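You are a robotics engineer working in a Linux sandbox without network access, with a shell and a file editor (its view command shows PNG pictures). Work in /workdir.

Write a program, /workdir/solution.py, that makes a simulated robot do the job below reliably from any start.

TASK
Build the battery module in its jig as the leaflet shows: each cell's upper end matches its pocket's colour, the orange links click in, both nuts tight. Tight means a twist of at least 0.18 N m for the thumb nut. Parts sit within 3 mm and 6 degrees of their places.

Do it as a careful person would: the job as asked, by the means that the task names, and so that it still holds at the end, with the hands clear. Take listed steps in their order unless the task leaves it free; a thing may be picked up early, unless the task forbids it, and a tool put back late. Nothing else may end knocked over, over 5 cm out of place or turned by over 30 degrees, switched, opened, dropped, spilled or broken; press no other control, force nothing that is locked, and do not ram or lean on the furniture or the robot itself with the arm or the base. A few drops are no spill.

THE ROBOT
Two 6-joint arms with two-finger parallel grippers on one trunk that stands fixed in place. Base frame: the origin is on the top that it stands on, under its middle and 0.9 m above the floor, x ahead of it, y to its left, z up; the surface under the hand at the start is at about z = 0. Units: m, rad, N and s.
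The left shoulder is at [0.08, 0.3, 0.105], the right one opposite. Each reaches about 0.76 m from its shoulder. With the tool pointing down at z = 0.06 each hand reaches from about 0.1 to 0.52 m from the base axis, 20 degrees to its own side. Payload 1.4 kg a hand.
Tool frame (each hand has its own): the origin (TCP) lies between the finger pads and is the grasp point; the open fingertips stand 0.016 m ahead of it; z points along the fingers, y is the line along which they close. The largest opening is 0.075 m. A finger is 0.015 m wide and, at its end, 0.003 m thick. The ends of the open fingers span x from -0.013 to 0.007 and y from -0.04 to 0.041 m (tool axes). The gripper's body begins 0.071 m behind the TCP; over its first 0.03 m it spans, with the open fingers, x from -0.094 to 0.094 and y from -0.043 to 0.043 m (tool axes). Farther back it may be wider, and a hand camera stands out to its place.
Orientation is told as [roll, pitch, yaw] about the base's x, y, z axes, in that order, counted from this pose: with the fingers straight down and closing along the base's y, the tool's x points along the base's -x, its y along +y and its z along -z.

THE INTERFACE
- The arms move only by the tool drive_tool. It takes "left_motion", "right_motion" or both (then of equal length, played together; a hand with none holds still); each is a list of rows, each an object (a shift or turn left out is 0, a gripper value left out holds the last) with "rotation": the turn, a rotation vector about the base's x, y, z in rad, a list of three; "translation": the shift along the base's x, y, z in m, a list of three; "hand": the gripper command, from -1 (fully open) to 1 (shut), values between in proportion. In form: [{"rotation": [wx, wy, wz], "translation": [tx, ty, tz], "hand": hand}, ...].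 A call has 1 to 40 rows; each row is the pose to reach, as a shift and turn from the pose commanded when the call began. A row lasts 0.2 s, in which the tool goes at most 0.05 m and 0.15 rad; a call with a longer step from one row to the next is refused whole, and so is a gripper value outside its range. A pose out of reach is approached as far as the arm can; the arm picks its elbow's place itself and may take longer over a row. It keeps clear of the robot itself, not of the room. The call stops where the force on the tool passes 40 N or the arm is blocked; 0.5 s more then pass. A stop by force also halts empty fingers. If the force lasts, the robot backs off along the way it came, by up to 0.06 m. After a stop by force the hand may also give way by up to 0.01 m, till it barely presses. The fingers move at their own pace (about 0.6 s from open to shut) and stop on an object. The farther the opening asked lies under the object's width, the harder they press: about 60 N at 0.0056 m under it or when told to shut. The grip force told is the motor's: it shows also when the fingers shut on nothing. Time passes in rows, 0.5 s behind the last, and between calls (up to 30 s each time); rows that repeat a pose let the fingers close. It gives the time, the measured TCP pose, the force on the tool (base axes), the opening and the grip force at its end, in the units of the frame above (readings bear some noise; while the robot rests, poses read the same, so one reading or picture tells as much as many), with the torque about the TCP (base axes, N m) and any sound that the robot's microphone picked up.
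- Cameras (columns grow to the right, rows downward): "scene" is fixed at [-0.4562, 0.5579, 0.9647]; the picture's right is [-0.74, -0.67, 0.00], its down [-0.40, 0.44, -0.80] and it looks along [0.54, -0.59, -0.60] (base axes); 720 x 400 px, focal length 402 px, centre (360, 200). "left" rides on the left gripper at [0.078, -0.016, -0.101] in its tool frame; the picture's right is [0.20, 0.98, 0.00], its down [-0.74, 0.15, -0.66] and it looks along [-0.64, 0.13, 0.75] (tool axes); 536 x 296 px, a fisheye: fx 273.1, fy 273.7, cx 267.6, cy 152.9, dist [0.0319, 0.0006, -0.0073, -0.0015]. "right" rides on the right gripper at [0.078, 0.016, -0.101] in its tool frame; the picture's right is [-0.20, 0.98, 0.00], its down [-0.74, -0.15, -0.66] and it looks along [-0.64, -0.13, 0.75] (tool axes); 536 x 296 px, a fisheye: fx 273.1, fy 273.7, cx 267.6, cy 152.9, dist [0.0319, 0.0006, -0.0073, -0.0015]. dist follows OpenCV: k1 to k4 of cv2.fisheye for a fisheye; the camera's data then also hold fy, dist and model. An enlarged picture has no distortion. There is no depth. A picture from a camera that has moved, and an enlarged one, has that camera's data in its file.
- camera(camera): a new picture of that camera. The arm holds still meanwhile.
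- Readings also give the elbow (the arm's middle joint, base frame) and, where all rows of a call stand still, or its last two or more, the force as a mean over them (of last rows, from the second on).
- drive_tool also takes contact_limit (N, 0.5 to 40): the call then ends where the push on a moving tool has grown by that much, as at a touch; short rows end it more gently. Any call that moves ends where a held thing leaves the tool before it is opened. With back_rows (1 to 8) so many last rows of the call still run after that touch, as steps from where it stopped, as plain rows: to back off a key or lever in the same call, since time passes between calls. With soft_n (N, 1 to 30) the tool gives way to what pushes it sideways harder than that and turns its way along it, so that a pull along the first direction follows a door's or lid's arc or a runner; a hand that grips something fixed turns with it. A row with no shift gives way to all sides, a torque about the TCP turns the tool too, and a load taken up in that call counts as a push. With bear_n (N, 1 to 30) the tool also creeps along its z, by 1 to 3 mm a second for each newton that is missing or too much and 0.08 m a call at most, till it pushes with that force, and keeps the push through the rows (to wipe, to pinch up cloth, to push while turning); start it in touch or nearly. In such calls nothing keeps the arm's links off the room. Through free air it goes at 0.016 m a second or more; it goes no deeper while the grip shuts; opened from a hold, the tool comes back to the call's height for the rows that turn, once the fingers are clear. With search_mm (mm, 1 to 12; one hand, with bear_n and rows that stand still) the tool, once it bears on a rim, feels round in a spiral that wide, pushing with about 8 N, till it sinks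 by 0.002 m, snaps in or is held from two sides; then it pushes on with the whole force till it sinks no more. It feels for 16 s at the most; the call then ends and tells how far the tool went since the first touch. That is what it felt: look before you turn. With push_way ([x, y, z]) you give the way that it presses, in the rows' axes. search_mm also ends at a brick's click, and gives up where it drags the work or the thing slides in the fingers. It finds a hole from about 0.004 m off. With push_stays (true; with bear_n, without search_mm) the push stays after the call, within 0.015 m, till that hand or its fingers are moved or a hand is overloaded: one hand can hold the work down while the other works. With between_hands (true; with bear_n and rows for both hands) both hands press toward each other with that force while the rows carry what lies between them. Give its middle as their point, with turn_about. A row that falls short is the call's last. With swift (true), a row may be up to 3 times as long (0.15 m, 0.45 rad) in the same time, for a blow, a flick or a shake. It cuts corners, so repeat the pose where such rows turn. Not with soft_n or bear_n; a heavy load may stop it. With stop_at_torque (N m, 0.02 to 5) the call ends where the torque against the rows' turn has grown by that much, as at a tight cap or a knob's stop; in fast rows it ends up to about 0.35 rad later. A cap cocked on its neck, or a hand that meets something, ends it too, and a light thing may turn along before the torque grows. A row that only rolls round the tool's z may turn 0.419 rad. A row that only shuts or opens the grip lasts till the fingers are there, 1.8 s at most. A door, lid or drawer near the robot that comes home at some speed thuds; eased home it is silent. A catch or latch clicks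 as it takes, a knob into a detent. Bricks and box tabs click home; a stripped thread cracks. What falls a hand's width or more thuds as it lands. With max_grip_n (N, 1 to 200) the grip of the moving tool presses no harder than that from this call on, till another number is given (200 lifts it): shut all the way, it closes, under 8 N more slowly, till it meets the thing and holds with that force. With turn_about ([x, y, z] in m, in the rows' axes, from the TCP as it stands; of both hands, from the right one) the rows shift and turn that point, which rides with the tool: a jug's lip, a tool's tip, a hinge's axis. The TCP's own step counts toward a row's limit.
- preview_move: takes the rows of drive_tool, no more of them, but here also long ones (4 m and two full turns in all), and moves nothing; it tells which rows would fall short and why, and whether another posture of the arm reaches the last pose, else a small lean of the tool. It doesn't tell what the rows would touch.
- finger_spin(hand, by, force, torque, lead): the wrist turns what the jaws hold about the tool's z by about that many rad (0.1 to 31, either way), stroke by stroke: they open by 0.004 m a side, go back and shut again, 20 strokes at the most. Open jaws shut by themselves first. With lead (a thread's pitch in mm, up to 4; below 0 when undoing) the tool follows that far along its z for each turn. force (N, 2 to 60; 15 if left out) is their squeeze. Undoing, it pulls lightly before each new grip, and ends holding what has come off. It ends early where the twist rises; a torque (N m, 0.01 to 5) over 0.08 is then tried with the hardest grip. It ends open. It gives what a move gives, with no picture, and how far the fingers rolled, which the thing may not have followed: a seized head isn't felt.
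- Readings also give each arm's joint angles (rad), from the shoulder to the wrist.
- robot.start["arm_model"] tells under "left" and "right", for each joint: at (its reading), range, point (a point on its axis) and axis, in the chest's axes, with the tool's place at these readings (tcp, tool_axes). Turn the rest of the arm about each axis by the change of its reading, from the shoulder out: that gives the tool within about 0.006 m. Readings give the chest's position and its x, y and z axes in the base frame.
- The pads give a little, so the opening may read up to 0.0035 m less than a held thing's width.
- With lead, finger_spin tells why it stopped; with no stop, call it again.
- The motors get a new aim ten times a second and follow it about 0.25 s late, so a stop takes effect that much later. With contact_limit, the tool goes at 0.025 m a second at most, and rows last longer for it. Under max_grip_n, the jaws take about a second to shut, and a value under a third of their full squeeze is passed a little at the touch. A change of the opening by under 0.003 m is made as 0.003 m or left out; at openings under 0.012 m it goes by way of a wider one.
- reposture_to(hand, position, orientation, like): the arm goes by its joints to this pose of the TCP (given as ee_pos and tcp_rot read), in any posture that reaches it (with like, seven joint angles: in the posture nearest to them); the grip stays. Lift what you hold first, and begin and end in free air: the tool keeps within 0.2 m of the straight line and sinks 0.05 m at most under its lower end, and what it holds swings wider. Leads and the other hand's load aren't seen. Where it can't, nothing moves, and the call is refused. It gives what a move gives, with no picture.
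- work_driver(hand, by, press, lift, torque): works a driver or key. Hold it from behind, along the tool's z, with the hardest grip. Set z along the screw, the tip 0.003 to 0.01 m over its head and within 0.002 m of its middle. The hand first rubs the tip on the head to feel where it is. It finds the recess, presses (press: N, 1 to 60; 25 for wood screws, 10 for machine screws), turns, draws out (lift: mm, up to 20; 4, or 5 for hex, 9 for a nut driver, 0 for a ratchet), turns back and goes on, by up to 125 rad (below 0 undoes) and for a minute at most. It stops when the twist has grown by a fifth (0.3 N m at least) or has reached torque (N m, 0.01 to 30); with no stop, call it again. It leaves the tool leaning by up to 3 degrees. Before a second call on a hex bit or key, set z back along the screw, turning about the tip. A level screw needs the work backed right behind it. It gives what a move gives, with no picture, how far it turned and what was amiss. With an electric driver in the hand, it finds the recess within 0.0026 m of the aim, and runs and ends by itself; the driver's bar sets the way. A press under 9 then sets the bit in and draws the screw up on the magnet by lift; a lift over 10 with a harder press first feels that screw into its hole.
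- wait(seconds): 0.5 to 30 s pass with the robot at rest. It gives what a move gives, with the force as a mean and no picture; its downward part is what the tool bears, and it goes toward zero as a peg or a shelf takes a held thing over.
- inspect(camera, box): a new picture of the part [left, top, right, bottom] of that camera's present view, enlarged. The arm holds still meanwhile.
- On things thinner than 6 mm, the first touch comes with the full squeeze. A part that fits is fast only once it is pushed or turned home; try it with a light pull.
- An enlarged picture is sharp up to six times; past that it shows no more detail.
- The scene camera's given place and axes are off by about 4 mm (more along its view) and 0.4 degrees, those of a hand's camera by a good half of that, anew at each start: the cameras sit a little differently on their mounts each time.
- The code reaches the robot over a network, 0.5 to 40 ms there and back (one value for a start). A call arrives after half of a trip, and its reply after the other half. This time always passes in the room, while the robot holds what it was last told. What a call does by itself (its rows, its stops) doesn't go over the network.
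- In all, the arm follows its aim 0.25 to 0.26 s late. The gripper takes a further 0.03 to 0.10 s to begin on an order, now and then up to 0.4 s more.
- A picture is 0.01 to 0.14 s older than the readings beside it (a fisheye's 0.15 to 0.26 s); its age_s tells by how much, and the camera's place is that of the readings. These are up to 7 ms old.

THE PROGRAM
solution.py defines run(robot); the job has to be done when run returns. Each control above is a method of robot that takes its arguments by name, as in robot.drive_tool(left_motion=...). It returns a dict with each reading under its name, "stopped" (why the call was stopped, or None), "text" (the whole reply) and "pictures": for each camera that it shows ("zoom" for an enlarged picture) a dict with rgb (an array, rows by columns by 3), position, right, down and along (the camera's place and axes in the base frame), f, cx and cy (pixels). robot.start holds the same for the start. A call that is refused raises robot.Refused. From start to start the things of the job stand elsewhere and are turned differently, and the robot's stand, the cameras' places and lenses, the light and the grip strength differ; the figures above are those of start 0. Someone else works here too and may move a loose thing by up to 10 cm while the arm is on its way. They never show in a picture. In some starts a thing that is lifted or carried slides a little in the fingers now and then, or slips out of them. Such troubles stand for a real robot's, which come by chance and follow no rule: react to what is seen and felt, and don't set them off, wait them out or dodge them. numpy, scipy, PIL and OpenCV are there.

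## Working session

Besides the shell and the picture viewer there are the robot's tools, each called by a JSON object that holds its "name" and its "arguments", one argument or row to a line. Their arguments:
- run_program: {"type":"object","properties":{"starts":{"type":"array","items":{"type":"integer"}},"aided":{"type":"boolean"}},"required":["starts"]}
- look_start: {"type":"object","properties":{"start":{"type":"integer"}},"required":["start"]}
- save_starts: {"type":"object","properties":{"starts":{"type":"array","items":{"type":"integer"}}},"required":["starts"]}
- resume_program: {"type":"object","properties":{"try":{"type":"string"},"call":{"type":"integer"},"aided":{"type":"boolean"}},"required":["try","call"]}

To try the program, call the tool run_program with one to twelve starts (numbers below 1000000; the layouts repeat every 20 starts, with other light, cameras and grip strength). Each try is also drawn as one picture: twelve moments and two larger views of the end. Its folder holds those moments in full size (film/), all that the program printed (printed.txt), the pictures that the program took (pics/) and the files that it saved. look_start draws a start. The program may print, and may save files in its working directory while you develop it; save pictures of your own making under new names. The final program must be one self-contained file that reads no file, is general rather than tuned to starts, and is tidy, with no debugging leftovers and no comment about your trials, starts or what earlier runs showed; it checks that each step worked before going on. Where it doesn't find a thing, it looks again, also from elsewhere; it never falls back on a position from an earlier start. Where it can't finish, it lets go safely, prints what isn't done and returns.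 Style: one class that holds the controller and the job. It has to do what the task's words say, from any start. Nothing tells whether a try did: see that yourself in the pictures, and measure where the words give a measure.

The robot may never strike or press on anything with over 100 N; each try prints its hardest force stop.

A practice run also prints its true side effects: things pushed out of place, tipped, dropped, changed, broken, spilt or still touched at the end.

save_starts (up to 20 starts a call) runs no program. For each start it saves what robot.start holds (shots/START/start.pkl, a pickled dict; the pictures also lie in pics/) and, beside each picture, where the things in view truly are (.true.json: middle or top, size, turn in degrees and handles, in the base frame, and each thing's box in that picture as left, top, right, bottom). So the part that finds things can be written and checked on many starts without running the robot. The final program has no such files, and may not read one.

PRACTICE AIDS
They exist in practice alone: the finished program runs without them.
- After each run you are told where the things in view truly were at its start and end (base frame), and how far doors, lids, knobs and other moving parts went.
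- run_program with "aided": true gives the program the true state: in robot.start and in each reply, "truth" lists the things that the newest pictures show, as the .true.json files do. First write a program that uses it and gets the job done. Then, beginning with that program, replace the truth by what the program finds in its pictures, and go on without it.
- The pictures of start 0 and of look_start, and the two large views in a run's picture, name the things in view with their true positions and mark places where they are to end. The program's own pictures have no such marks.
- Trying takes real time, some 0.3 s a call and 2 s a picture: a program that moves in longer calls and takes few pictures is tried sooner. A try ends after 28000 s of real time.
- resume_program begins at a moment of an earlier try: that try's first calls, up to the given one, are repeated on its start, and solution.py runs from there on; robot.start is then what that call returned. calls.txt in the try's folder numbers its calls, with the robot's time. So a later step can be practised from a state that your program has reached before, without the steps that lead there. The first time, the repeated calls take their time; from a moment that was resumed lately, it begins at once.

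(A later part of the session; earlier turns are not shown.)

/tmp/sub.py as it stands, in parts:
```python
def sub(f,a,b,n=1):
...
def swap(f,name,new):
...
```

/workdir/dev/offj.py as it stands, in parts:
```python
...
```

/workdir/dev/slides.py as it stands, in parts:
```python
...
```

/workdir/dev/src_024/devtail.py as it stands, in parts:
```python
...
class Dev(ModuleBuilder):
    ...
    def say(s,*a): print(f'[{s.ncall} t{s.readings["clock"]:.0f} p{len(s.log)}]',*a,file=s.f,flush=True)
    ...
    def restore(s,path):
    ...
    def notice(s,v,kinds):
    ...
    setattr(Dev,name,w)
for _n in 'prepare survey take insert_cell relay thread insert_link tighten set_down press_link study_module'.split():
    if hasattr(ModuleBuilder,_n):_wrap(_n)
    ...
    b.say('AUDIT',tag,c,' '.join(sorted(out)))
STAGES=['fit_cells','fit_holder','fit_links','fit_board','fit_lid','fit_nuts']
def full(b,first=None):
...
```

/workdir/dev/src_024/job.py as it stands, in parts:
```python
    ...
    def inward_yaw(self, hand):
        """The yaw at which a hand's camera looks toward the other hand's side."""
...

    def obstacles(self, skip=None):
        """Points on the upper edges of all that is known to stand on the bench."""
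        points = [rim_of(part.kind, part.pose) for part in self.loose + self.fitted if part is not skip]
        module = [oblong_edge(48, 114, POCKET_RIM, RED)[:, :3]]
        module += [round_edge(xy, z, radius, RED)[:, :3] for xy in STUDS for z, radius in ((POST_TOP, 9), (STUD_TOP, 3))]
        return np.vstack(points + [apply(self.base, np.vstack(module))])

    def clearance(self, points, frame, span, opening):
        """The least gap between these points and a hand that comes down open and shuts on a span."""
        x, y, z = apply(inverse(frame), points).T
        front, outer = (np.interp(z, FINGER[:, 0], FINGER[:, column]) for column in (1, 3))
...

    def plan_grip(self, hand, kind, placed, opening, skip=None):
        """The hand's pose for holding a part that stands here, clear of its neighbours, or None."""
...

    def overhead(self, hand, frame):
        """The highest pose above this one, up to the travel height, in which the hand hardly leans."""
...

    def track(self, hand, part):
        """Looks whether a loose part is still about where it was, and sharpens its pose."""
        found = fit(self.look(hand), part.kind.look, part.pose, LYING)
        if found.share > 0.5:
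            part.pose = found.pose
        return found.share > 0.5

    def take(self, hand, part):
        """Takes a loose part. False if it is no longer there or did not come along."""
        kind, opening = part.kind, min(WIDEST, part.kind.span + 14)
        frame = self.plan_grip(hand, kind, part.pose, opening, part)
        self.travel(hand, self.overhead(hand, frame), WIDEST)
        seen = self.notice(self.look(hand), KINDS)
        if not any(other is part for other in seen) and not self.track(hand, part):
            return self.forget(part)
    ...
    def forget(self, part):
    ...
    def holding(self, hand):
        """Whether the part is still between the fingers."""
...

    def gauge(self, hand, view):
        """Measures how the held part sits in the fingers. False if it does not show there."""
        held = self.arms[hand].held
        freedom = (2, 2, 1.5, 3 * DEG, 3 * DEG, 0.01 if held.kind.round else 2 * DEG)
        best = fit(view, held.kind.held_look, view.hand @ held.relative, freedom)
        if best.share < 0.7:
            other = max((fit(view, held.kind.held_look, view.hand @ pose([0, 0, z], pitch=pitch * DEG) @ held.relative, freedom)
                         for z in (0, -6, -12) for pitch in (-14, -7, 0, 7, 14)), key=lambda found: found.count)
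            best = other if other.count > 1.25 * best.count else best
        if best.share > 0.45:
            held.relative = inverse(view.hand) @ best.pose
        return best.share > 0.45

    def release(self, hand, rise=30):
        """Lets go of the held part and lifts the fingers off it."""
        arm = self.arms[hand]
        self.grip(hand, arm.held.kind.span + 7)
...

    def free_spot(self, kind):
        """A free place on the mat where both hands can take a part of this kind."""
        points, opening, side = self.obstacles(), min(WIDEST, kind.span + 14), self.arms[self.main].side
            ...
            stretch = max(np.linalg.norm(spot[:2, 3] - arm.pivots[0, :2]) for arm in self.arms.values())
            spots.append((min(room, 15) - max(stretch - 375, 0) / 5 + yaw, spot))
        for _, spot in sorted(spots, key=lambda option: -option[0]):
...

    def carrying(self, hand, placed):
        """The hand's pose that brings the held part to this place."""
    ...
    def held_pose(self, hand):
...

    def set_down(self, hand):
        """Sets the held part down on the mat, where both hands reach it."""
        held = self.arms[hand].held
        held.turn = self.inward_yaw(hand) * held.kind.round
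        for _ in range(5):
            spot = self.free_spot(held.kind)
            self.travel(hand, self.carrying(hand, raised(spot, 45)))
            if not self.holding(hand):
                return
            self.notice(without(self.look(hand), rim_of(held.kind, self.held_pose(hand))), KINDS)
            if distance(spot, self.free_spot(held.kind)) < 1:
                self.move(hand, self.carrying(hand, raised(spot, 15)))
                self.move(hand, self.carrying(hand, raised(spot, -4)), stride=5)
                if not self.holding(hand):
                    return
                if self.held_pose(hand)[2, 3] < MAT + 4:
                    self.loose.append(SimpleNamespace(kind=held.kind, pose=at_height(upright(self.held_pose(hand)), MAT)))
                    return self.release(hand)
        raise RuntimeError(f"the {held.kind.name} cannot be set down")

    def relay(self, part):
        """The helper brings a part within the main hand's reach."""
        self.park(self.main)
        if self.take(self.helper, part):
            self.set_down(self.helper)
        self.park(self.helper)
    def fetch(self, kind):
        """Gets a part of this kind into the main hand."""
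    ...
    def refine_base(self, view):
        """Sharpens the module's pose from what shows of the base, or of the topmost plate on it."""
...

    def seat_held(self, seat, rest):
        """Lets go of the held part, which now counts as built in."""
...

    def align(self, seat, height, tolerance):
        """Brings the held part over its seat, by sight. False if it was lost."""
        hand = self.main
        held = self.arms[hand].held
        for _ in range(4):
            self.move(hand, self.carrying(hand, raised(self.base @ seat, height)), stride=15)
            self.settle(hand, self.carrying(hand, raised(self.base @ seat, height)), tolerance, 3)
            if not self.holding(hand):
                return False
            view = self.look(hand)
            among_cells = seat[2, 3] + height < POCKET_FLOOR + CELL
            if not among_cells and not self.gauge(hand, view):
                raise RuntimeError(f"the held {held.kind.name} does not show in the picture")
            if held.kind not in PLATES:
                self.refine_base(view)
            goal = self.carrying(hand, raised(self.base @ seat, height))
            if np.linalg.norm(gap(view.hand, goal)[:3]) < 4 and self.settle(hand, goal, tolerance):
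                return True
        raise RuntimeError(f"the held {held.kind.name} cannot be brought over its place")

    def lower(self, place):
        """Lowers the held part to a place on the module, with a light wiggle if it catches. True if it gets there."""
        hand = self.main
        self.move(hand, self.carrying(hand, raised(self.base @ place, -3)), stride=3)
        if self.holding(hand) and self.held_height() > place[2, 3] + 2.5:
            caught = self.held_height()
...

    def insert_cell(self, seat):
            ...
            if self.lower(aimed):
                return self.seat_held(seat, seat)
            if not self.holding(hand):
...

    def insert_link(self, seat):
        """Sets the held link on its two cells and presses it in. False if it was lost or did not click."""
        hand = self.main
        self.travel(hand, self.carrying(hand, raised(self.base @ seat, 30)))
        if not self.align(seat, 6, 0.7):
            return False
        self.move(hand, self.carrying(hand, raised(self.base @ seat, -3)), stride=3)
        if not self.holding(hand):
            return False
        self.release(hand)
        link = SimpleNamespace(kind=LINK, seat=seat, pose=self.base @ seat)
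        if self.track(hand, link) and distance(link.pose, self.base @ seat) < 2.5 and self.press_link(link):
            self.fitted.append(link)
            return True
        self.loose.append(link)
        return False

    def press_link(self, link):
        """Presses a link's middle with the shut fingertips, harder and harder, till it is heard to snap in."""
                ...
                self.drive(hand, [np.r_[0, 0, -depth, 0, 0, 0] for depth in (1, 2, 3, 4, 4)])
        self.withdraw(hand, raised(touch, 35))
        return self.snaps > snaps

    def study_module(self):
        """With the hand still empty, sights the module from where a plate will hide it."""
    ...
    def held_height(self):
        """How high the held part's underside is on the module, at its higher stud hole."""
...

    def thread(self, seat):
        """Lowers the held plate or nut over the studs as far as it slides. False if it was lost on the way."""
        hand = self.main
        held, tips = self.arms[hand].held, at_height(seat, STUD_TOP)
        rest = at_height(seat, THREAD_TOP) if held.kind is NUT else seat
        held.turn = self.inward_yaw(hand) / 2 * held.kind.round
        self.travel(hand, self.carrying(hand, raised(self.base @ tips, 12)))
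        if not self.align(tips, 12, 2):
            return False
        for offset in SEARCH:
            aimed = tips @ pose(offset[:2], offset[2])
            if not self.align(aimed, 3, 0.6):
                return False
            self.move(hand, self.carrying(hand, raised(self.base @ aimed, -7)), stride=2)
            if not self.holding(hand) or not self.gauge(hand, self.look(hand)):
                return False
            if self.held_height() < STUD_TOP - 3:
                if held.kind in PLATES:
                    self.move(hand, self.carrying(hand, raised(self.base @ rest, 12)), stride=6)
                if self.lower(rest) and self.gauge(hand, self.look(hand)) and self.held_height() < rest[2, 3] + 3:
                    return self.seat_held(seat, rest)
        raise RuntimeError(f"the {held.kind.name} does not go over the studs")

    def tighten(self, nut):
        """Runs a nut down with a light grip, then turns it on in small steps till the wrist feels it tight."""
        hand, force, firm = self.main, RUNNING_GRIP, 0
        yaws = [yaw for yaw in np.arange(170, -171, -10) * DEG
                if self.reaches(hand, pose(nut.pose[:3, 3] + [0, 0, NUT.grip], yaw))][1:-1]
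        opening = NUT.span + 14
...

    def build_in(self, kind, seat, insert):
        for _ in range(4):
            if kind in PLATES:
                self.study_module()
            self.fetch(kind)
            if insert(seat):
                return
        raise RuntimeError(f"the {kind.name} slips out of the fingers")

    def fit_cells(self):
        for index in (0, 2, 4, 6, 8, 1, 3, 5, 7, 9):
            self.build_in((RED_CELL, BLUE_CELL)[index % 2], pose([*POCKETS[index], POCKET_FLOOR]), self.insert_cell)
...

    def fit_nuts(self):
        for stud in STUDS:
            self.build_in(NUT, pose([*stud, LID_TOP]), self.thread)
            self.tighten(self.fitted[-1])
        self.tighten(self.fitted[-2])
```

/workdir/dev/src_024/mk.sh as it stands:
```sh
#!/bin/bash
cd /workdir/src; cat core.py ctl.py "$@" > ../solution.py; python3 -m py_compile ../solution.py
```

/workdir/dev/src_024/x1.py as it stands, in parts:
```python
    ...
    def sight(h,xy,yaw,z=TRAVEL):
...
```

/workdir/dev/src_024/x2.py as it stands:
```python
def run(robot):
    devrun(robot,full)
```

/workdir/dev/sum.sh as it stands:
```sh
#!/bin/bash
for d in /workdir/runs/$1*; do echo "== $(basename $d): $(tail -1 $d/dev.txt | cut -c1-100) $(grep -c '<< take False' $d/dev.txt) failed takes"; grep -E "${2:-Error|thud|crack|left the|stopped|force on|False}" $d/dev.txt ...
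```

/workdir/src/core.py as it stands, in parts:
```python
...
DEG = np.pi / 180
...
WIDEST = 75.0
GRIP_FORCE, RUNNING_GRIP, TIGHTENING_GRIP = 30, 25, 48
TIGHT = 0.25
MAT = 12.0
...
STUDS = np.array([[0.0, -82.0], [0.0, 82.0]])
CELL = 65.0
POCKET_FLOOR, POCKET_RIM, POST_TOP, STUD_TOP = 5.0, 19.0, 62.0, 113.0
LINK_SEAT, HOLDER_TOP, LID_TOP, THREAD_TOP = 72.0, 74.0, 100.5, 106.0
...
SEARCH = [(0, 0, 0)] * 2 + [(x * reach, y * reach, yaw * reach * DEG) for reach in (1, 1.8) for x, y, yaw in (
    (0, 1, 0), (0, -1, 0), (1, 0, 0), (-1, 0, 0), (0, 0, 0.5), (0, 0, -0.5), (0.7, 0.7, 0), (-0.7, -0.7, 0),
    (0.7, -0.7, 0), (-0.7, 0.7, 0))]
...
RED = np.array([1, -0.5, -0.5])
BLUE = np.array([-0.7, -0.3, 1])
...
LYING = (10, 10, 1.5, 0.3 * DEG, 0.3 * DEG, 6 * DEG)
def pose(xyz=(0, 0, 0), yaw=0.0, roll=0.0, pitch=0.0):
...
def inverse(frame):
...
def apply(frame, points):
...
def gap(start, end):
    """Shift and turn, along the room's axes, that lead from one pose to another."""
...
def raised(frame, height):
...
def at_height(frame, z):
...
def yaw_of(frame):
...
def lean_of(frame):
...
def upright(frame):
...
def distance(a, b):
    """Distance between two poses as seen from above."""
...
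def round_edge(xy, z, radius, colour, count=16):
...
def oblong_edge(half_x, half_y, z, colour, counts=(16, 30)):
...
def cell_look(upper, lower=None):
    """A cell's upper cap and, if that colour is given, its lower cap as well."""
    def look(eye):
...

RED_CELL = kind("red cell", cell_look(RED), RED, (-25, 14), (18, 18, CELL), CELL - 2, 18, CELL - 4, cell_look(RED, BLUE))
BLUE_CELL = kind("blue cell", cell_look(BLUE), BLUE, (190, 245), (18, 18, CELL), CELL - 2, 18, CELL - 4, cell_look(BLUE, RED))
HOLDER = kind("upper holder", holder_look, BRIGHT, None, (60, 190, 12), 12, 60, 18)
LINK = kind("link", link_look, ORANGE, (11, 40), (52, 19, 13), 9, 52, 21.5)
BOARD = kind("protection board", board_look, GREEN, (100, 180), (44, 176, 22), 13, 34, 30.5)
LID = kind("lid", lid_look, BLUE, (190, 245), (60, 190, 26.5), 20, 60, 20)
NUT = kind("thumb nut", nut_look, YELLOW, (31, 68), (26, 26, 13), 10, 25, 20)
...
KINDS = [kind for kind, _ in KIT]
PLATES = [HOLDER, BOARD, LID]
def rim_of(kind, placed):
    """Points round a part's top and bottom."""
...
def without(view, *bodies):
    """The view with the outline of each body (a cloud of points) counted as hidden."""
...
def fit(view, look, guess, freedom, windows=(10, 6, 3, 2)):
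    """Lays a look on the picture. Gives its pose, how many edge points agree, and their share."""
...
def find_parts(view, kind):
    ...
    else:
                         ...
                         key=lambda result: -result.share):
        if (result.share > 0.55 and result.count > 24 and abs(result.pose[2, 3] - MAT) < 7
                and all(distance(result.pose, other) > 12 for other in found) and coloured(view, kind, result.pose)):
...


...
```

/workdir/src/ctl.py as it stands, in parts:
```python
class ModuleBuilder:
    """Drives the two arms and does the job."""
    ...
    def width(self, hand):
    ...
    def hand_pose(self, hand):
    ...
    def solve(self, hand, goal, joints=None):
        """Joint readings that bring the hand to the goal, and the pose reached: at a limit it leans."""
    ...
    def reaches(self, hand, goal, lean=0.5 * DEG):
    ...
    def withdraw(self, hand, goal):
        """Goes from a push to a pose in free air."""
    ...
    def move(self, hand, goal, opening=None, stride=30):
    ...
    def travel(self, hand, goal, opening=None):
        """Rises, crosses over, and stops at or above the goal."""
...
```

View /tmp/m.png

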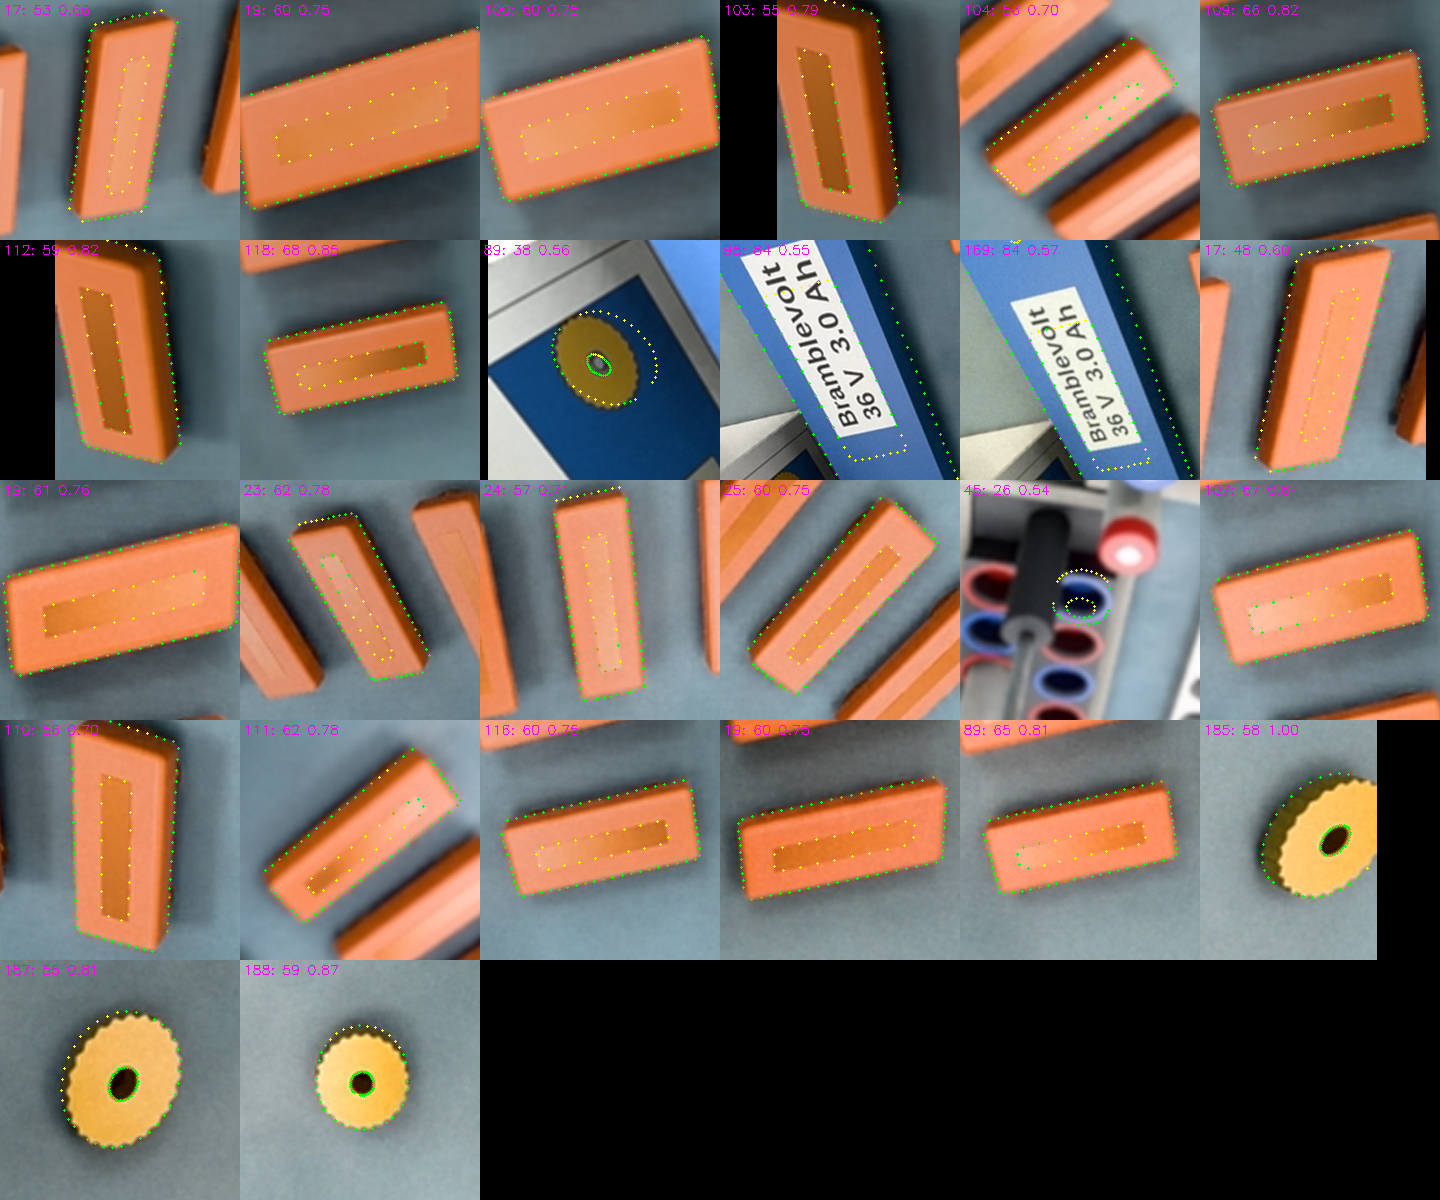

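```bash
cd /workdir; cat > /tmp/e4.py <<'E'
exec(open('/tmp/sub.py').read())
swap('core.py','kind','''
def kind(name, look, colour, hues, size, face, span, grip, sure=0.68, held_look=None):
    """A kind of part.

    Its coloured face lies at height face. It is span wide where the TCP takes it, at height grip.
    A picture shows it if more than the share sure of its edge points agree.
    """
    return SimpleNamespace(name=name, look=look, held_look=held_look or look, colour=colour, hues=hues, sure=sure,
                           size=np.array(size), round=size[0] == size[1], face=face, span=span, grip=grip)
''')
sub('core.py','''RED_CELL = kind("red cell", cell_look(RED), RED, (-25, 14), (18, 18, CELL), CELL - 2, 18, CELL - 4, cell_look(RED, BLUE))
BLUE_CELL = kind("blue cell", cell_look(BLUE), BLUE, (190, 245), (18, 18, CELL), CELL - 2, 18, CELL - 4, cell_look(BLUE, RED))''',
'''RED_CELL = kind("red cell", cell_look(RED), RED, (-25, 14), (18, 18, CELL), 63, 18, 61, held_look=cell_look(RED, BLUE))
BLUE_CELL = kind("blue cell", cell_look(BLUE), BLUE, (190, 245), (18, 18, CELL), 63, 18, 61, held_look=cell_look(BLUE, RED))''')
sub('core.py','9, 52, 21.5)','9, 52, 21.5, sure=0.6)')
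sub('core.py','13, 34, 30.5)','13, 34, 30.5, sure=0.6)')
sub('core.py','if (result.share > 0.55 and result.count > 24','if (result.share > kind.sure and result.count > 24')
sub('core.py','30, 25, 48','30, 25, 58')
swap('job.py','track','''
    def track(self, hand, part):
        """Looks whether a part is still about where it was, and sharpens its pose."""
        found = fit(self.look(hand), part.kind.look, part.pose, LYING)
        if found.share > part.kind.sure:
            part.pose = found.pose
        return found.share > part.kind.sure
''')
swap('job.py','plan_grip','''
    def plan_grip(self, hand, kind, placed, opening, skip=None, lean=0.5 * DEG):
        """The hand's pose for holding a part that stands here, clear of its neighbours, or None."""
        points, options = self.obstacles(skip), []
        for turn in np.arange(24) * 15 * DEG if kind.round else (-np.pi / 2, np.pi / 2):
            frame = upright(placed @ pose([0, 0, kind.grip], turn))
            room = self.clearance(points, frame, kind.span, opening)
            options.append((min(room, 5) - abs(yaw_of(frame) - self.inward_yaw(hand)) * (1 if kind.round else 4), frame))
        for _, frame in sorted(options, key=lambda option: -option[0]):
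            if self.reaches(hand, frame, lean) and self.reaches(hand, raised(frame, 30), lean + 4 * DEG):
                return frame
        return None
''')
sub('job.py','''        frame = self.plan_grip(hand, kind, part.pose, opening, part)
        self.travel(hand, self.overhead(hand, frame), WIDEST)
''','''        frame = self.plan_grip(hand, kind, part.pose, opening, part, 8 * DEG)
        if frame is None:
            return self.forget(part)
        self.travel(hand, self.overhead(hand, frame), WIDEST)
''')
sub('job.py','''        frame = self.plan_grip(hand, kind, part.pose, opening, part)
        if frame is None:
            return False
''','''        frame = self.plan_grip(hand, kind, part.pose, opening, part, 8 * DEG)
        if frame is None:
            return False
''')
swap('job.py','gauge','''
    def gauge(self, hand, view):
        """Measures how the held part sits in the fingers, also after a slide. False if it does not show there."""
        held = self.arms[hand].held
        freedom = (2, 2, 1.5, 3 * DEG, 3 * DEG, 0.01 if held.kind.round else 2 * DEG)
        best = fit(view, held.kind.held_look, view.hand @ held.relative, freedom)
        if best.share < 0.75:
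            slides = [pose([x, 0, z], pitch=pitch * DEG) for x, z, pitch in
                      itertools.product((-5, 0, 5), (0, -4, -8, -12), (-14, -7, 0, 7, 14))]
            other = max((fit(view, held.kind.held_look, view.hand @ slide @ held.relative, freedom) for slide in slides),
                        key=lambda found: found.count)
            best = other if other.count > 1.2 * best.count else best
        if best.share > 0.55:
            held.relative = inverse(view.hand) @ best.pose
        return best.share > 0.55
''')
sub('job.py','''    def free_spot(self, kind):
        """A free place on the mat where both hands can take a part of this kind."""''','''    def free_spot(self, kind, favourite=None):
        """A free place on the mat where both hands can take a part of this kind."""''')
sub('job.py','''            spots.append((min(room, 15) - max(stretch - 375, 0) / 5 + yaw, spot))''','''            bonus = 4 * (favourite is not None and np.allclose(spot, favourite))
            spots.append((min(room, 15) - max(stretch - 375, 0) / 5 + yaw + bonus, spot))''')
swap('job.py','set_down','''
    def set_down(self, hand):
        """Sets the held part down on the mat, where both hands reach it."""
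        held = self.arms[hand].held
        held.turn = self.inward_yaw(hand) * held.kind.round
        spot = self.free_spot(held.kind)
        for _ in range(5):
            self.travel(hand, self.carrying(hand, raised(spot, 45)))
            if not self.holding(hand):
                return
            view = self.look(hand)
            self.gauge(hand, view)
            self.notice(without(view, rim_of(held.kind, self.held_pose(hand))), KINDS)
            planned, spot = spot, self.free_spot(held.kind, spot)
            if np.allclose(planned, spot):
                self.move(hand, self.carrying(hand, raised(spot, 15)))
                self.move(hand, self.carrying(hand, raised(spot, -4)), stride=5)
                if not self.holding(hand):
                    return
                self.gauge(hand, self.look(hand))
                if self.held_pose(hand)[2, 3] < MAT + 5:
                    self.loose.append(SimpleNamespace(kind=held.kind, pose=at_height(upright(self.held_pose(hand)), MAT)))
                    return self.release(hand)
        raise RuntimeError(f"the {held.kind.name} cannot be set down")
''')
swap('job.py','seat_held','''
    def let_go(self, seat, rest):
        """Lets go of the held part. Gives it if it then shows at rest; else it counts as loose again."""
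        part = SimpleNamespace(kind=self.arms[self.main].held.kind, seat=seat, pose=self.base @ rest)
        self.release(self.main)
        if self.track(self.main, part) and np.linalg.norm(gap(part.pose, self.base @ rest)[:3]) < 4:
            self.fitted.append(part)
            return True
        self.unseat(part)
        return False

    def unseat(self, part):
        self.fitted = [other for other in self.fitted if other is not part]
        self.loose.append(part)
'''.replace('Gives it if it then shows at rest; else it counts as loose again.','True if it then shows at rest; else it counts as loose again.'))
sub('job.py','return self.seat_held(seat, seat)','return self.let_go(seat, seat)')
swap('job.py','align','''
    def align(self, seat, height, tolerance):
        """Brings the held part over its seat, by sight. False if it was lost, or set down to be taken anew."""
        hand = self.main
        held = self.arms[hand].held
        for _ in range(4):
            self.move(hand, self.carrying(hand, raised(self.base @ seat, height)), stride=15)
            self.settle(hand, self.carrying(hand, raised(self.base @ seat, height)), tolerance, 3)
            if not self.holding(hand):
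                return False
            view = self.look(hand)
            among_cells = seat[2, 3] + height < POCKET_FLOOR + CELL
            if not among_cells and not self.gauge(hand, view):
                continue
            if held.kind not in PLATES:
                self.refine_base(view)
            goal = self.carrying(hand, raised(self.base @ seat, height))
            if not self.reaches(hand, self.carrying(hand, self.base @ seat), 2.5 * DEG):
                break
            if np.linalg.norm(gap(view.hand, goal)[:3]) < 4 and self.settle(hand, goal, tolerance):
                return True
        self.set_down(hand)
        return False
''')
swap('job.py','insert_link','''
    def insert_link(self, seat):
        """Sets the held link on its two cells and presses it in. False if it was lost or did not click."""
        hand = self.main
        self.travel(hand, self.carrying(hand, raised(self.base @ seat, 30)))
        for offset in SEARCH[:8]:
            aimed = seat @ pose(offset[:2], offset[2])
            if not self.align(aimed, 6, 0.7):
                return False
            if self.lower(aimed, 1.8):
                return self.let_go(seat, seat) and self.press_link(self.fitted[-1])
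            if not self.holding(hand):
                return False
        raise RuntimeError("a link does not go onto its cells")
''')
sub('job.py','''        self.withdraw(hand, raised(touch, 35))
        return self.snaps > snaps''','''        self.withdraw(hand, raised(touch, 35))
        if self.snaps == snaps:
            self.unseat(link)
        return self.snaps > snaps''')
sub('job.py','def lower(self, place):','def lower(self, place, margin=2.5):')
sub('job.py','place[2, 3] + 2.5','place[2, 3] + margin',2)
swap('job.py','thread','''
    def thread(self, seat):
        """Lowers the held plate or nut over the studs as far as it slides. False if it was lost on the way."""
        hand = self.main
        held, tips = self.arms[hand].held, at_height(seat, STUD_TOP)
        rest = at_height(seat, THREAD_TOP) if held.kind is NUT else seat
        held.turn = self.inward_yaw(hand) / 2 * held.kind.round
        self.travel(hand, self.carrying(hand, raised(self.base @ tips, 12)))
        if not self.align(tips, 12, 2):
            return False
        for offset in SEARCH:
            aimed = tips @ pose(offset[:2], offset[2])
            if not self.align(aimed, 3, 0.6):
                return False
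            self.move(hand, self.carrying(hand, raised(self.base @ aimed, -7)), stride=2)
            if self.sunk_below(STUD_TOP - 3):
                if held.kind in PLATES:
                    self.move(hand, self.carrying(hand, raised(self.base @ rest, 12)), stride=6)
                if self.lower(rest) and self.sunk_below(rest[2, 3] + 3):
                    return self.let_go(seat, rest)
            if not self.holding(hand):
                return False
        raise RuntimeError(f"the {held.kind.name} does not go over the studs")

    def sunk_below(self, height):
        """Whether a picture shows the held part below this height on the module."""
        return self.holding(self.main) and self.gauge(self.main, self.look(self.main)) and self.held_height() < height
''')
swap('job.py','tighten','''
    def tighten(self, nut, seated=False):
        """Runs a nut down with a light grip, then turns it on in small steps till the wrist feels it tight.

        False if the nut is no longer on its stud.
        """
        hand, opening, firm = self.main, NUT.span + 14, 0
        yaws = [yaw for yaw in np.arange(170, -171, -10) * DEG
                if self.reaches(hand, pose(nut.pose[:3, 3] + [0, 0, NUT.grip], yaw))][1:-1]
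        self.travel(hand, pose(nut.pose[:3, 3] + [0, 0, NUT.grip + 15], yaws[0]), opening)
        for _ in range(30):
            self.move(hand, pose(nut.pose[:3, 3] + [0, 0, NUT.grip], yaws[0]), opening, 10)
            if not self.track(hand, nut):
                self.unseat(nut)
                return False
            place = nut.pose[:3, 3] + [0, 0, NUT.grip - 1]
            low = nut.pose[2, 3] < (self.base @ nut.seat)[2, 3] + 3
            self.settle(hand, pose(place + [0, 0, 1], yaws[0]), 1, 2)
            self.grip(hand, 0, max_grip_n=TIGHTENING_GRIP if seated else RUNNING_GRIP)
            for yaw in np.linspace(yaws[0], yaws[-1], 45 if seated else 7 if low else 4)[1:]:
                slipped = (not self.move(hand, pose(place, yaw)) or distance(self.hand_pose(hand), nut.pose) > 3
                           or self.width(hand) < NUT.span - 2.5)
                self.twists.append(self.readings[hand + "_wrist_torque"][2])
                twist = self.twists[-1] - np.median(self.twists[:18])
                firm += seated and not slipped and twist > TIGHT
                if low and not seated and (slipped or twist > 0.09):
                    seated = True
                    break
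                if slipped or firm == 2:
                    break
            self.grip(hand, opening)
            if firm == 2:
                self.move(hand, raised(self.hand_pose(hand), 20), stride=10)
                return True
        raise RuntimeError("a thumb nut does not get tight")
''')
swap('job.py','build_in','''
    def build_in(self, kind, seat, insert):
        """Fetches a part and inserts it, again and again till it is in."""
        for _ in range(6):
            if kind in PLATES:
                self.study_module()
            self.fetch(kind)
            if insert(seat):
                return
        raise RuntimeError(f"the {kind.name} does not stay in the fingers or in its place")
''')
swap('job.py','fit_nuts','''
    def fit_nuts(self):
        for stud in STUDS:
            self.build_in(NUT, pose([*stud, LID_TOP]), lambda seat: self.thread(seat) and self.tighten(self.fitted[-1]))
        if not self.tighten(self.fitted[-2], seated=True):
            raise RuntimeError("the first thumb nut does not show on its stud")
''')
E
python3 /tmp/e4.py; cd src; sed -i 's/press_link study_module/press_link study_module let_go/' devtail.py; ./mk.sh job.py devtail.py x2.py; grep -n "seat_held" job.py
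```

```text
(no output)
```

```bash
cd /workdir; cat > /tmp/t6.py <<'E'
exec(open('/workdir/dev/offj.py').read())
for s in (1,3,4,5,6,7):
    b=restore(f'024_start{s}/ck_fit_cells.pkl',80);out=[]
    for seat,g,yaw in ((pose([0,-82,113]),20,-45),(pose([0,0,113]),30.5,-90),(pose([16.5,-56,5+CELL+12]),61,-90),(pose([0,-82,116]),20,-45),(pose([0,-82,100]),20,-45)):
        T=b.solve('left',b.base@seat@pose([0,0,g],yaw*DEG))[1];out.append(lean_of(T)/DEG)
    print(s,b.base[:3,3],np.array(out),b.arms['left'].offsets/DEG,b.arms['left'].shift,b.arms['left'].pivots[0])
E
python3 /tmp/t6.py; grep -n "held_height" src/devtail.py; cat >> src/devtail.py <<'E'
def _lower(s,place,*a):
    r=ModuleBuilder.lower(s,place,*a);s.say('LOWER',r,s.arms[s.main].held and (s.arms[s.main].held.kind.name,round(s.held_height()-place[2,3],1)));return r
Dev.lower=_lower
E
```

```text
1 [265.11 130.67  12.35] [0.26 0.26 0.39 0.37 0.26] [-0.   -0.07 -0.19 -1.39  1.09 -1.62] [ 0.    0.   -0.58] [ 60. 300.  64.]
3 [244.64 123.46  12.12] [0.4 0.4 0.4 0.4 0.4] [-0.    0.16  0.13  2.89 -0.67  1.59] [ 0.    0.   -1.83] [ 60.1 300.   64. ]
4 [243.2  132.2   11.72] [0.29 0.29 0.29 0.29 0.29] [-0.    0.13  0.27  4.    3.04  0.48] [ 0.    0.   -2.17] [ 60.  299.9  64.1]
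5 [265.08 125.71  12.21] [0.03 0.03 0.38 0.42 0.03] [-0.    0.47 -0.25 -1.66 -1.26  0.94] [0.   0.   1.36] [ 60.  300.2  64. ]
6 [260.14 121.98  12.19] [0.46 0.46 0.46 0.46 0.46] [-0.    0.02 -0.12 -1.   -1.29  1.01] [-0.    0.   -0.04] [ 60.2 300.   64.1]
7 [249.76 127.77  12.01] [0.32 0.32 0.32 0.32 0.32] [-0.    0.05  0.11  1.79  1.45  2.73] [ 0.    0.   -2.06] [ 59.8 300.1  64.2]
```

```bash
cd /workdir; cat > /tmp/e5.py <<'E'
exec(open('/tmp/sub.py').read())
swap('job.py','obstacles','''
    def obstacles(self, skip=None):
        """Points on the upper edges of all that is known to stand on the bench."""
        if self.base is None:
            return np.zeros((0, 3))
        points = [rim_of(part.kind, part.pose) for part in self.loose + self.fitted if part is not skip]
        module = [oblong_edge(48, 114, POCKET_RIM, RED)[:, :3]]
        module += [round_edge(xy, z, radius, RED)[:, :3] for xy in STUDS for z, radius in ((POST_TOP, 9), (STUD_TOP, 3))]
        return np.vstack(points + [apply(self.base, np.vstack(module))])
''')
E
python3 /tmp/e5.py; cd src; ./mk.sh job.py devtail.py x2.py
```

```text
(no output)
```

{"name": "run_program", "arguments": {
  "starts": [28,31,33],
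  "aided": true
}}

```text
start 28: the program ran to its end; ended at 1490 s after 1007 calls; force stops 0; side effects: none; picture: runs/025_start28/film.png
truly, at the start (base frame, m): module cell middle [0.284, 0.401, 0.045], turned -90.0 degrees; module cell middle [0.284, 0.329, 0.045], turned -90.0 degrees; module cell middle [0.284, 0.365, 0.045], turned -90.0 degrees; module cell middle [0.284, 0.293, 0.045], turned -90.0 degrees; module cell middle [0.284, 0.257, 0.045], turned -90.0 degrees; module cell middle [0.328, 0.401, 0.045], turned -90.0 degrees; module cell middle [0.328, 0.329, 0.045], turned -90.0 degrees; module cell middle [0.328, 0.365, 0.045], turned -90.0 degrees; module cell middle [0.328, 0.293, 0.045], turned -90.0 degrees; module cell middle [0.328, 0.257, 0.045], turned -90.0 degrees; upper cell holder middle [0.356, 0.127, 0.018], turned -90.0 degrees; protection board middle [0.386, 0.329, 0.023], turned -90.0 degrees; module lid middle [0.382, -0.214, 0.026], turned -90.0 degrees; cell link middle [0.286, -0.132, 0.019], turned -90.0 degrees; cell link middle [0.286, -0.17, 0.019], turned -90.0 degrees; cell link middle [0.286, -0.208, 0.019], turned -90.0 degrees
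truly, at the end (base frame, m): module cell middle [0.273, 0.155, 0.05], turned -73.0 degrees; module cell middle [0.273, 0.072, 0.05], turned -120.0 degrees; module cell middle [0.272, 0.1, 0.05], turned -46.0 degrees; module cell middle [0.239, 0.156, 0.05], turned -91.0 degrees; module cell middle [0.239, 0.072, 0.05], turned -90.0 degrees; module cell middle [0.273, 0.183, 0.05], turned -90.0 degrees; module cell middle [0.24, 0.184, 0.05], turned -90.0 degrees; module cell middle [0.273, 0.128, 0.05], turned -89.0 degrees; module cell middle [0.24, 0.127, 0.05], turned -89.0 degrees; module cell middle [0.24, 0.099, 0.05], turned -163.0 degrees; upper cell holder middle [0.256, 0.128, 0.08], turned -90.0 degrees; protection board middle [0.256, 0.128, 0.097], turned -91.0 degrees; module lid middle [0.256, 0.127, 0.099], turned -90.0 degrees; thumb nut middle [0.256, 0.045, 0.119], turned -86.0 degrees; thumb nut middle [0.256, 0.209, 0.119], turned -84.0 degrees; wheel hub bearing middle [0.32, -0.47, 0.041], slid to 0.0 (shut 0.0, open 0.007)
truly, parts that move: wheel hub bearing slides from 0 (shut) to 7 (open) mm: 0 at the start, 0 to 0 on the way, 0 at the end
done
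cpu 38 pics 212

start 31: the program ran to its end; ended at 1519 s after 1006 calls; force stops 0; side effects: none; picture: runs/025_start31/film.png
truly, at the start (base frame, m): module cell middle [0.284, 0.401, 0.045], turned -90.0 degrees; module cell middle [0.284, 0.329, 0.045], turned -90.0 degrees; module cell middle [0.284, 0.365, 0.045], turned -90.0 degrees; module cell middle [0.284, 0.293, 0.045], turned -90.0 degrees; module cell middle [0.284, 0.257, 0.045], turned -90.0 degrees; module cell middle [0.328, 0.401, 0.045], turned -90.0 degrees; module cell middle [0.328, 0.329, 0.045], turned -90.0 degrees; module cell middle [0.328, 0.365, 0.045], turned -90.0 degrees; module cell middle [0.328, 0.293, 0.045], turned -90.0 degrees; module cell middle [0.328, 0.257, 0.045], turned -90.0 degrees; upper cell holder middle [0.356, 0.127, 0.018], turned -90.0 degrees; protection board middle [0.386, 0.329, 0.023], turned -90.0 degrees; module lid middle [0.382, -0.214, 0.026], turned -90.0 degrees; cell link middle [0.286, -0.132, 0.019], turned -90.0 degrees; cell link middle [0.286, -0.17, 0.019], turned -90.0 degrees; cell link middle [0.286, -0.208, 0.019], turned -90.0 degrees
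truly, at the end (base frame, m): module cell middle [0.272, 0.155, 0.05], turned -88.0 degrees; module cell middle [0.272, 0.071, 0.05], turned -119.0 degrees; module cell middle [0.272, 0.099, 0.05], turned -44.0 degrees; module cell middle [0.239, 0.155, 0.05], turned -89.0 degrees; module cell middle [0.239, 0.072, 0.05], turned -114.0 degrees; module cell middle [0.272, 0.183, 0.05], turned -89.0 degrees; module cell middle [0.239, 0.184, 0.05], turned -91.0 degrees; module cell middle [0.272, 0.128, 0.05], turned -90.0 degrees; module cell middle [0.239, 0.128, 0.05], turned -89.0 degrees; module cell middle [0.239, 0.1, 0.05], turned 1.0 degrees; upper cell holder middle [0.256, 0.128, 0.08], turned -90.0 degrees; protection board middle [0.255, 0.127, 0.097], turned -90.0 degrees; module lid middle [0.256, 0.127, 0.099], turned -90.0 degrees; thumb nut middle [0.256, 0.045, 0.119], turned 157.0 degrees; thumb nut middle [0.256, 0.209, 0.119], turned 172.0 degrees; wheel hub bearing middle [0.32, -0.47, 0.041], slid to 0.0 (shut 0.0, open 0.007)
truly, parts that move: wheel hub bearing slides from 0 (shut) to 7 (open) mm: 0 at the start, 0 to 0 on the way, 0 at the end
done
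cpu 39 pics 218

start 33: the program ran to its end; ended at 1498 s after 1015 calls; force stops 0; side effects: none; picture: runs/025_start33/film.png
truly, at the start (base frame, m): module cell middle [0.284, 0.401, 0.045], turned -90.0 degrees; module cell middle [0.284, 0.329, 0.045], turned -90.0 degrees; module cell middle [0.284, 0.365, 0.045], turned -90.0 degrees; module cell middle [0.284, 0.293, 0.045], turned -90.0 degrees; module cell middle [0.284, 0.257, 0.045], turned -90.0 degrees; module cell middle [0.328, 0.401, 0.045], turned -90.0 degrees; module cell middle [0.328, 0.329, 0.045], turned -90.0 degrees; module cell middle [0.328, 0.365, 0.045], turned -90.0 degrees; module cell middle [0.328, 0.293, 0.045], turned -90.0 degrees; module cell middle [0.328, 0.257, 0.045], turned -90.0 degrees; upper cell holder middle [0.356, 0.127, 0.018], turned -90.0 degrees; protection board middle [0.386, 0.329, 0.023], turned -90.0 degrees; module lid middle [0.382, -0.214, 0.026], turned -90.0 degrees; cell link middle [0.286, -0.132, 0.019], turned -90.0 degrees; cell link middle [0.286, -0.17, 0.019], turned -90.0 degrees; cell link middle [0.286, -0.208, 0.019], turned -90.0 degrees
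truly, at the end (base frame, m): module cell middle [0.272, 0.155, 0.05], turned -99.0 degrees; module cell middle [0.273, 0.072, 0.05], turned -122.0 degrees; module cell middle [0.272, 0.1, 0.05], turned -47.0 degrees; module cell middle [0.24, 0.156, 0.05], turned -97.0 degrees; module cell middle [0.239, 0.072, 0.05], turned -24.0 degrees; module cell middle [0.273, 0.184, 0.05], turned -96.0 degrees; module cell middle [0.24, 0.183, 0.05], turned -84.0 degrees; module cell middle [0.273, 0.128, 0.05], turned -96.0 degrees; module cell middle [0.239, 0.127, 0.05], turned -90.0 degrees; module cell middle [0.239, 0.1, 0.05], turned -68.0 degrees; upper cell holder middle [0.256, 0.128, 0.08], turned -90.0 degrees; protection board middle [0.255, 0.127, 0.097], turned -90.0 degrees; module lid middle [0.256, 0.128, 0.099], turned -91.0 degrees; thumb nut middle [0.256, 0.045, 0.119], turned 159.0 degrees; thumb nut middle [0.256, 0.209, 0.119], turned 172.0 degrees; wheel hub bearing middle [0.32, -0.47, 0.041], slid to 0.0 (shut 0.0, open 0.007)
truly, parts that move: wheel hub bearing slides from 0 (shut) to 7 (open) mm: 0 at the start, 0 to 0 on the way, 0 at the end
done
cpu 37 pics 216
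```

```bash
cd /workdir; dev/sum.sh 025; python3 dev/slides.py 025; for d in runs/025*; do grep LOWER $d/dev.txt | sed -E "s/.*LOWER (\w+) \('(\w)[^']*', np.float64\((.*)\)\)/\2\3/" | tr '\n' ' '; echo; grep AUDIT $d/dev.txt | sed -n '3p' | cut -c1-700; done; for d in runs/025*; do awk '/>> tighten/{printf "\nT: "} /max_grip_n.: 58/{printf "| "; f=1} /max_grip_n.: 25/{f=0; printf "r"} f&&/tz/{match($0,/tz., [-0-9.]+/); s=substr($0,RSTART+5,RLENGTH-5); if($0~/ w 2[0-9]/) printf "%s ", s} /<< tighten/{f=0}' $d/dev.txt; done
```

```text
== 025_start28: [1007 t1490 p212]     l 10 [249.7 320.4 168.6] [  0.    0.1 -45. ] slack [ 0.3 -0.4 -0.6] [-0.1 -0.1 0 failed takes
== 025_start31: [1006 t1519 p218]     l 10 [251.1 320.5 167.9] [  2.7  -2.1 -45.1] slack [-1.1 -0.5 -0.1] [-0.1  0.3 0 failed takes
== 025_start33: [1015 t1498 p216]     l 10 [251.  320.2 168.6] [  0.5  -0.2 -45.3] slack [-0.9 -0.2 -0.7] [-0.2  0.2 0 failed takes
025_start28 4 531/p128 link 0.75 [-0.1 -0.6 -1.8] [ 4.5 0.2 -0.1]; 583/p138 link 0.73 [-0.2 -0.7 -1.7] [4.6 0.2 0.2]; 703/p166 nut 0.43 [ 0.2 0.1 -0.6] [-0.  0.4 0. ]; 848/p190 nut 0.45 [ 0.2 0.1 -0.5] [-0.8 0.7 0. ]
025_start31 2 704/p172 nut 0.43 [ 0.6 0.1 -1. ] [-1.3 2.2 0. ]; 847/p196 nut 0.39 [ 0.5 0. -1.1] [-0.8 2.3 0. ]
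025_start33 4 324/p87 holder 0.96 [-0.1 -0.4 -6.1] [-1.8 0.3 0.3]; 644/p156 lid 0.95 [ 2.3 2.1 -2.6] [ 2.5 -1.8 0.5]; 695/p170 nut 0.41 [ 0.4 0. -0.7] [-0.5 1.2 -0. ]; 850/p194 nut 0.41 [ 0.6 0.1 -1. ] [-0.7 1.8 0. ]
r-1.5 r-1.6 r-1.4 r-1.7 r-0.8 b-1.6 b-1.4 b-1.1 b-0.9 b-1.1 u-0.3 l-1.0 l-0.3 l1.2 l-1.0 l0.1 p0.8 l-0.2 t-0.1 t-0.3 
[598 t768 p139] AUDIT fit_links [0.26 0.13] cell(-16,-28,5;-163,180) cell(-16,0,5;-89,0) cell(-16,57,5;-89,0) cell(-17,-55,5;-90,0) cell(-17,28,5;-91,180) cell(16,-27,5;-46,0) cell(16,28,5;-73,0) cell(17,-55,5;-119,180) cell(17,1,5;-89,180) cell(17,56,5;-89,180) hold(0,1,62;-90,0) link(0,-27,71;-89,0) link(0,-55,71;-90,0) link(0,1,71;-89,0)
r-1.4 r-2.4 r-1.6 r-0.7 r-2.0 b-1.6 b-2.0 b-0.1 b-0.8 b-1.7 u0.2 l-0.5 l-0.6 l-0.8 l-0.7 l-0.9 p0.4 l-0.3 t0.0 t-0.4 
[601 t792 p145] AUDIT fit_links [0.26 0.13] cell(-17,-27,5;1,180) cell(-17,0,5;-89,0) cell(-17,28,5;-89,180) cell(-17,57,5;-91,0) cell(-18,-55,5;-114,0) cell(16,-28,5;-44,0) cell(16,-56,5;-119,180) cell(16,1,5;-89,180) cell(16,28,5;-88,0) cell(16,56,5;-89,180) hold(0,1,62;-90,0) link(0,-27,71;-90,0) link(0,-55,71;-90,0) link(0,1,71;-89,0)
r-0.9 r-1.3 r-2.8 r-2.2 r-0.8 b-1.0 b-1.4 b-0.7 b-0.7 b-2.6 u-0.0 l-0.3 l0.1 l-0.5 l-0.6 l-1.7 p0.9 l-0.1 t-0.4 t-1.3 
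[596 t765 p142] AUDIT fit_links [0.26 0.13] cell(-16,28,5;-97,180) cell(-17,-28,5;-68,180) cell(-17,-56,5;-23,0) cell(-17,0,5;-90,0) cell(-17,56,5;-84,0) cell(16,-28,5;-47,0) cell(16,28,5;-99,0) cell(17,-56,5;-122,180) cell(17,0,5;-96,180) cell(17,56,5;-96,180) hold(0,1,62;-90,0) link(0,-27,71;-90,0) link(0,-55,71;-90,0) link(0,1,71;-90,0)

T: rrrrrrrrrr| -0.01 0.23 0.25 0.34 0.3 
T: rrrrrrrrrr| -0.02 0.25 0.32 0.35 
T: | 0.02 0.36 0.38 
T: rrrrrrrrrr| -0.03 0.13 0.31 0.34 
T: rrrrrrrrrr| -0.03 0.2 0.29 0.31 0.33 
T: | 0.0 0.18 0.24 0.23 0.27 0.33 0.29 0.25 0.23 0.33 
T: rrrrrrrrrr| -0.01 0.13 0.2 0.24 0.38 0.34 
T: rrrrrrrrrr| 0.0 0.27 0.31 0.26 0.3 
T: | 0.05 0.29 0.37 0.41 
```

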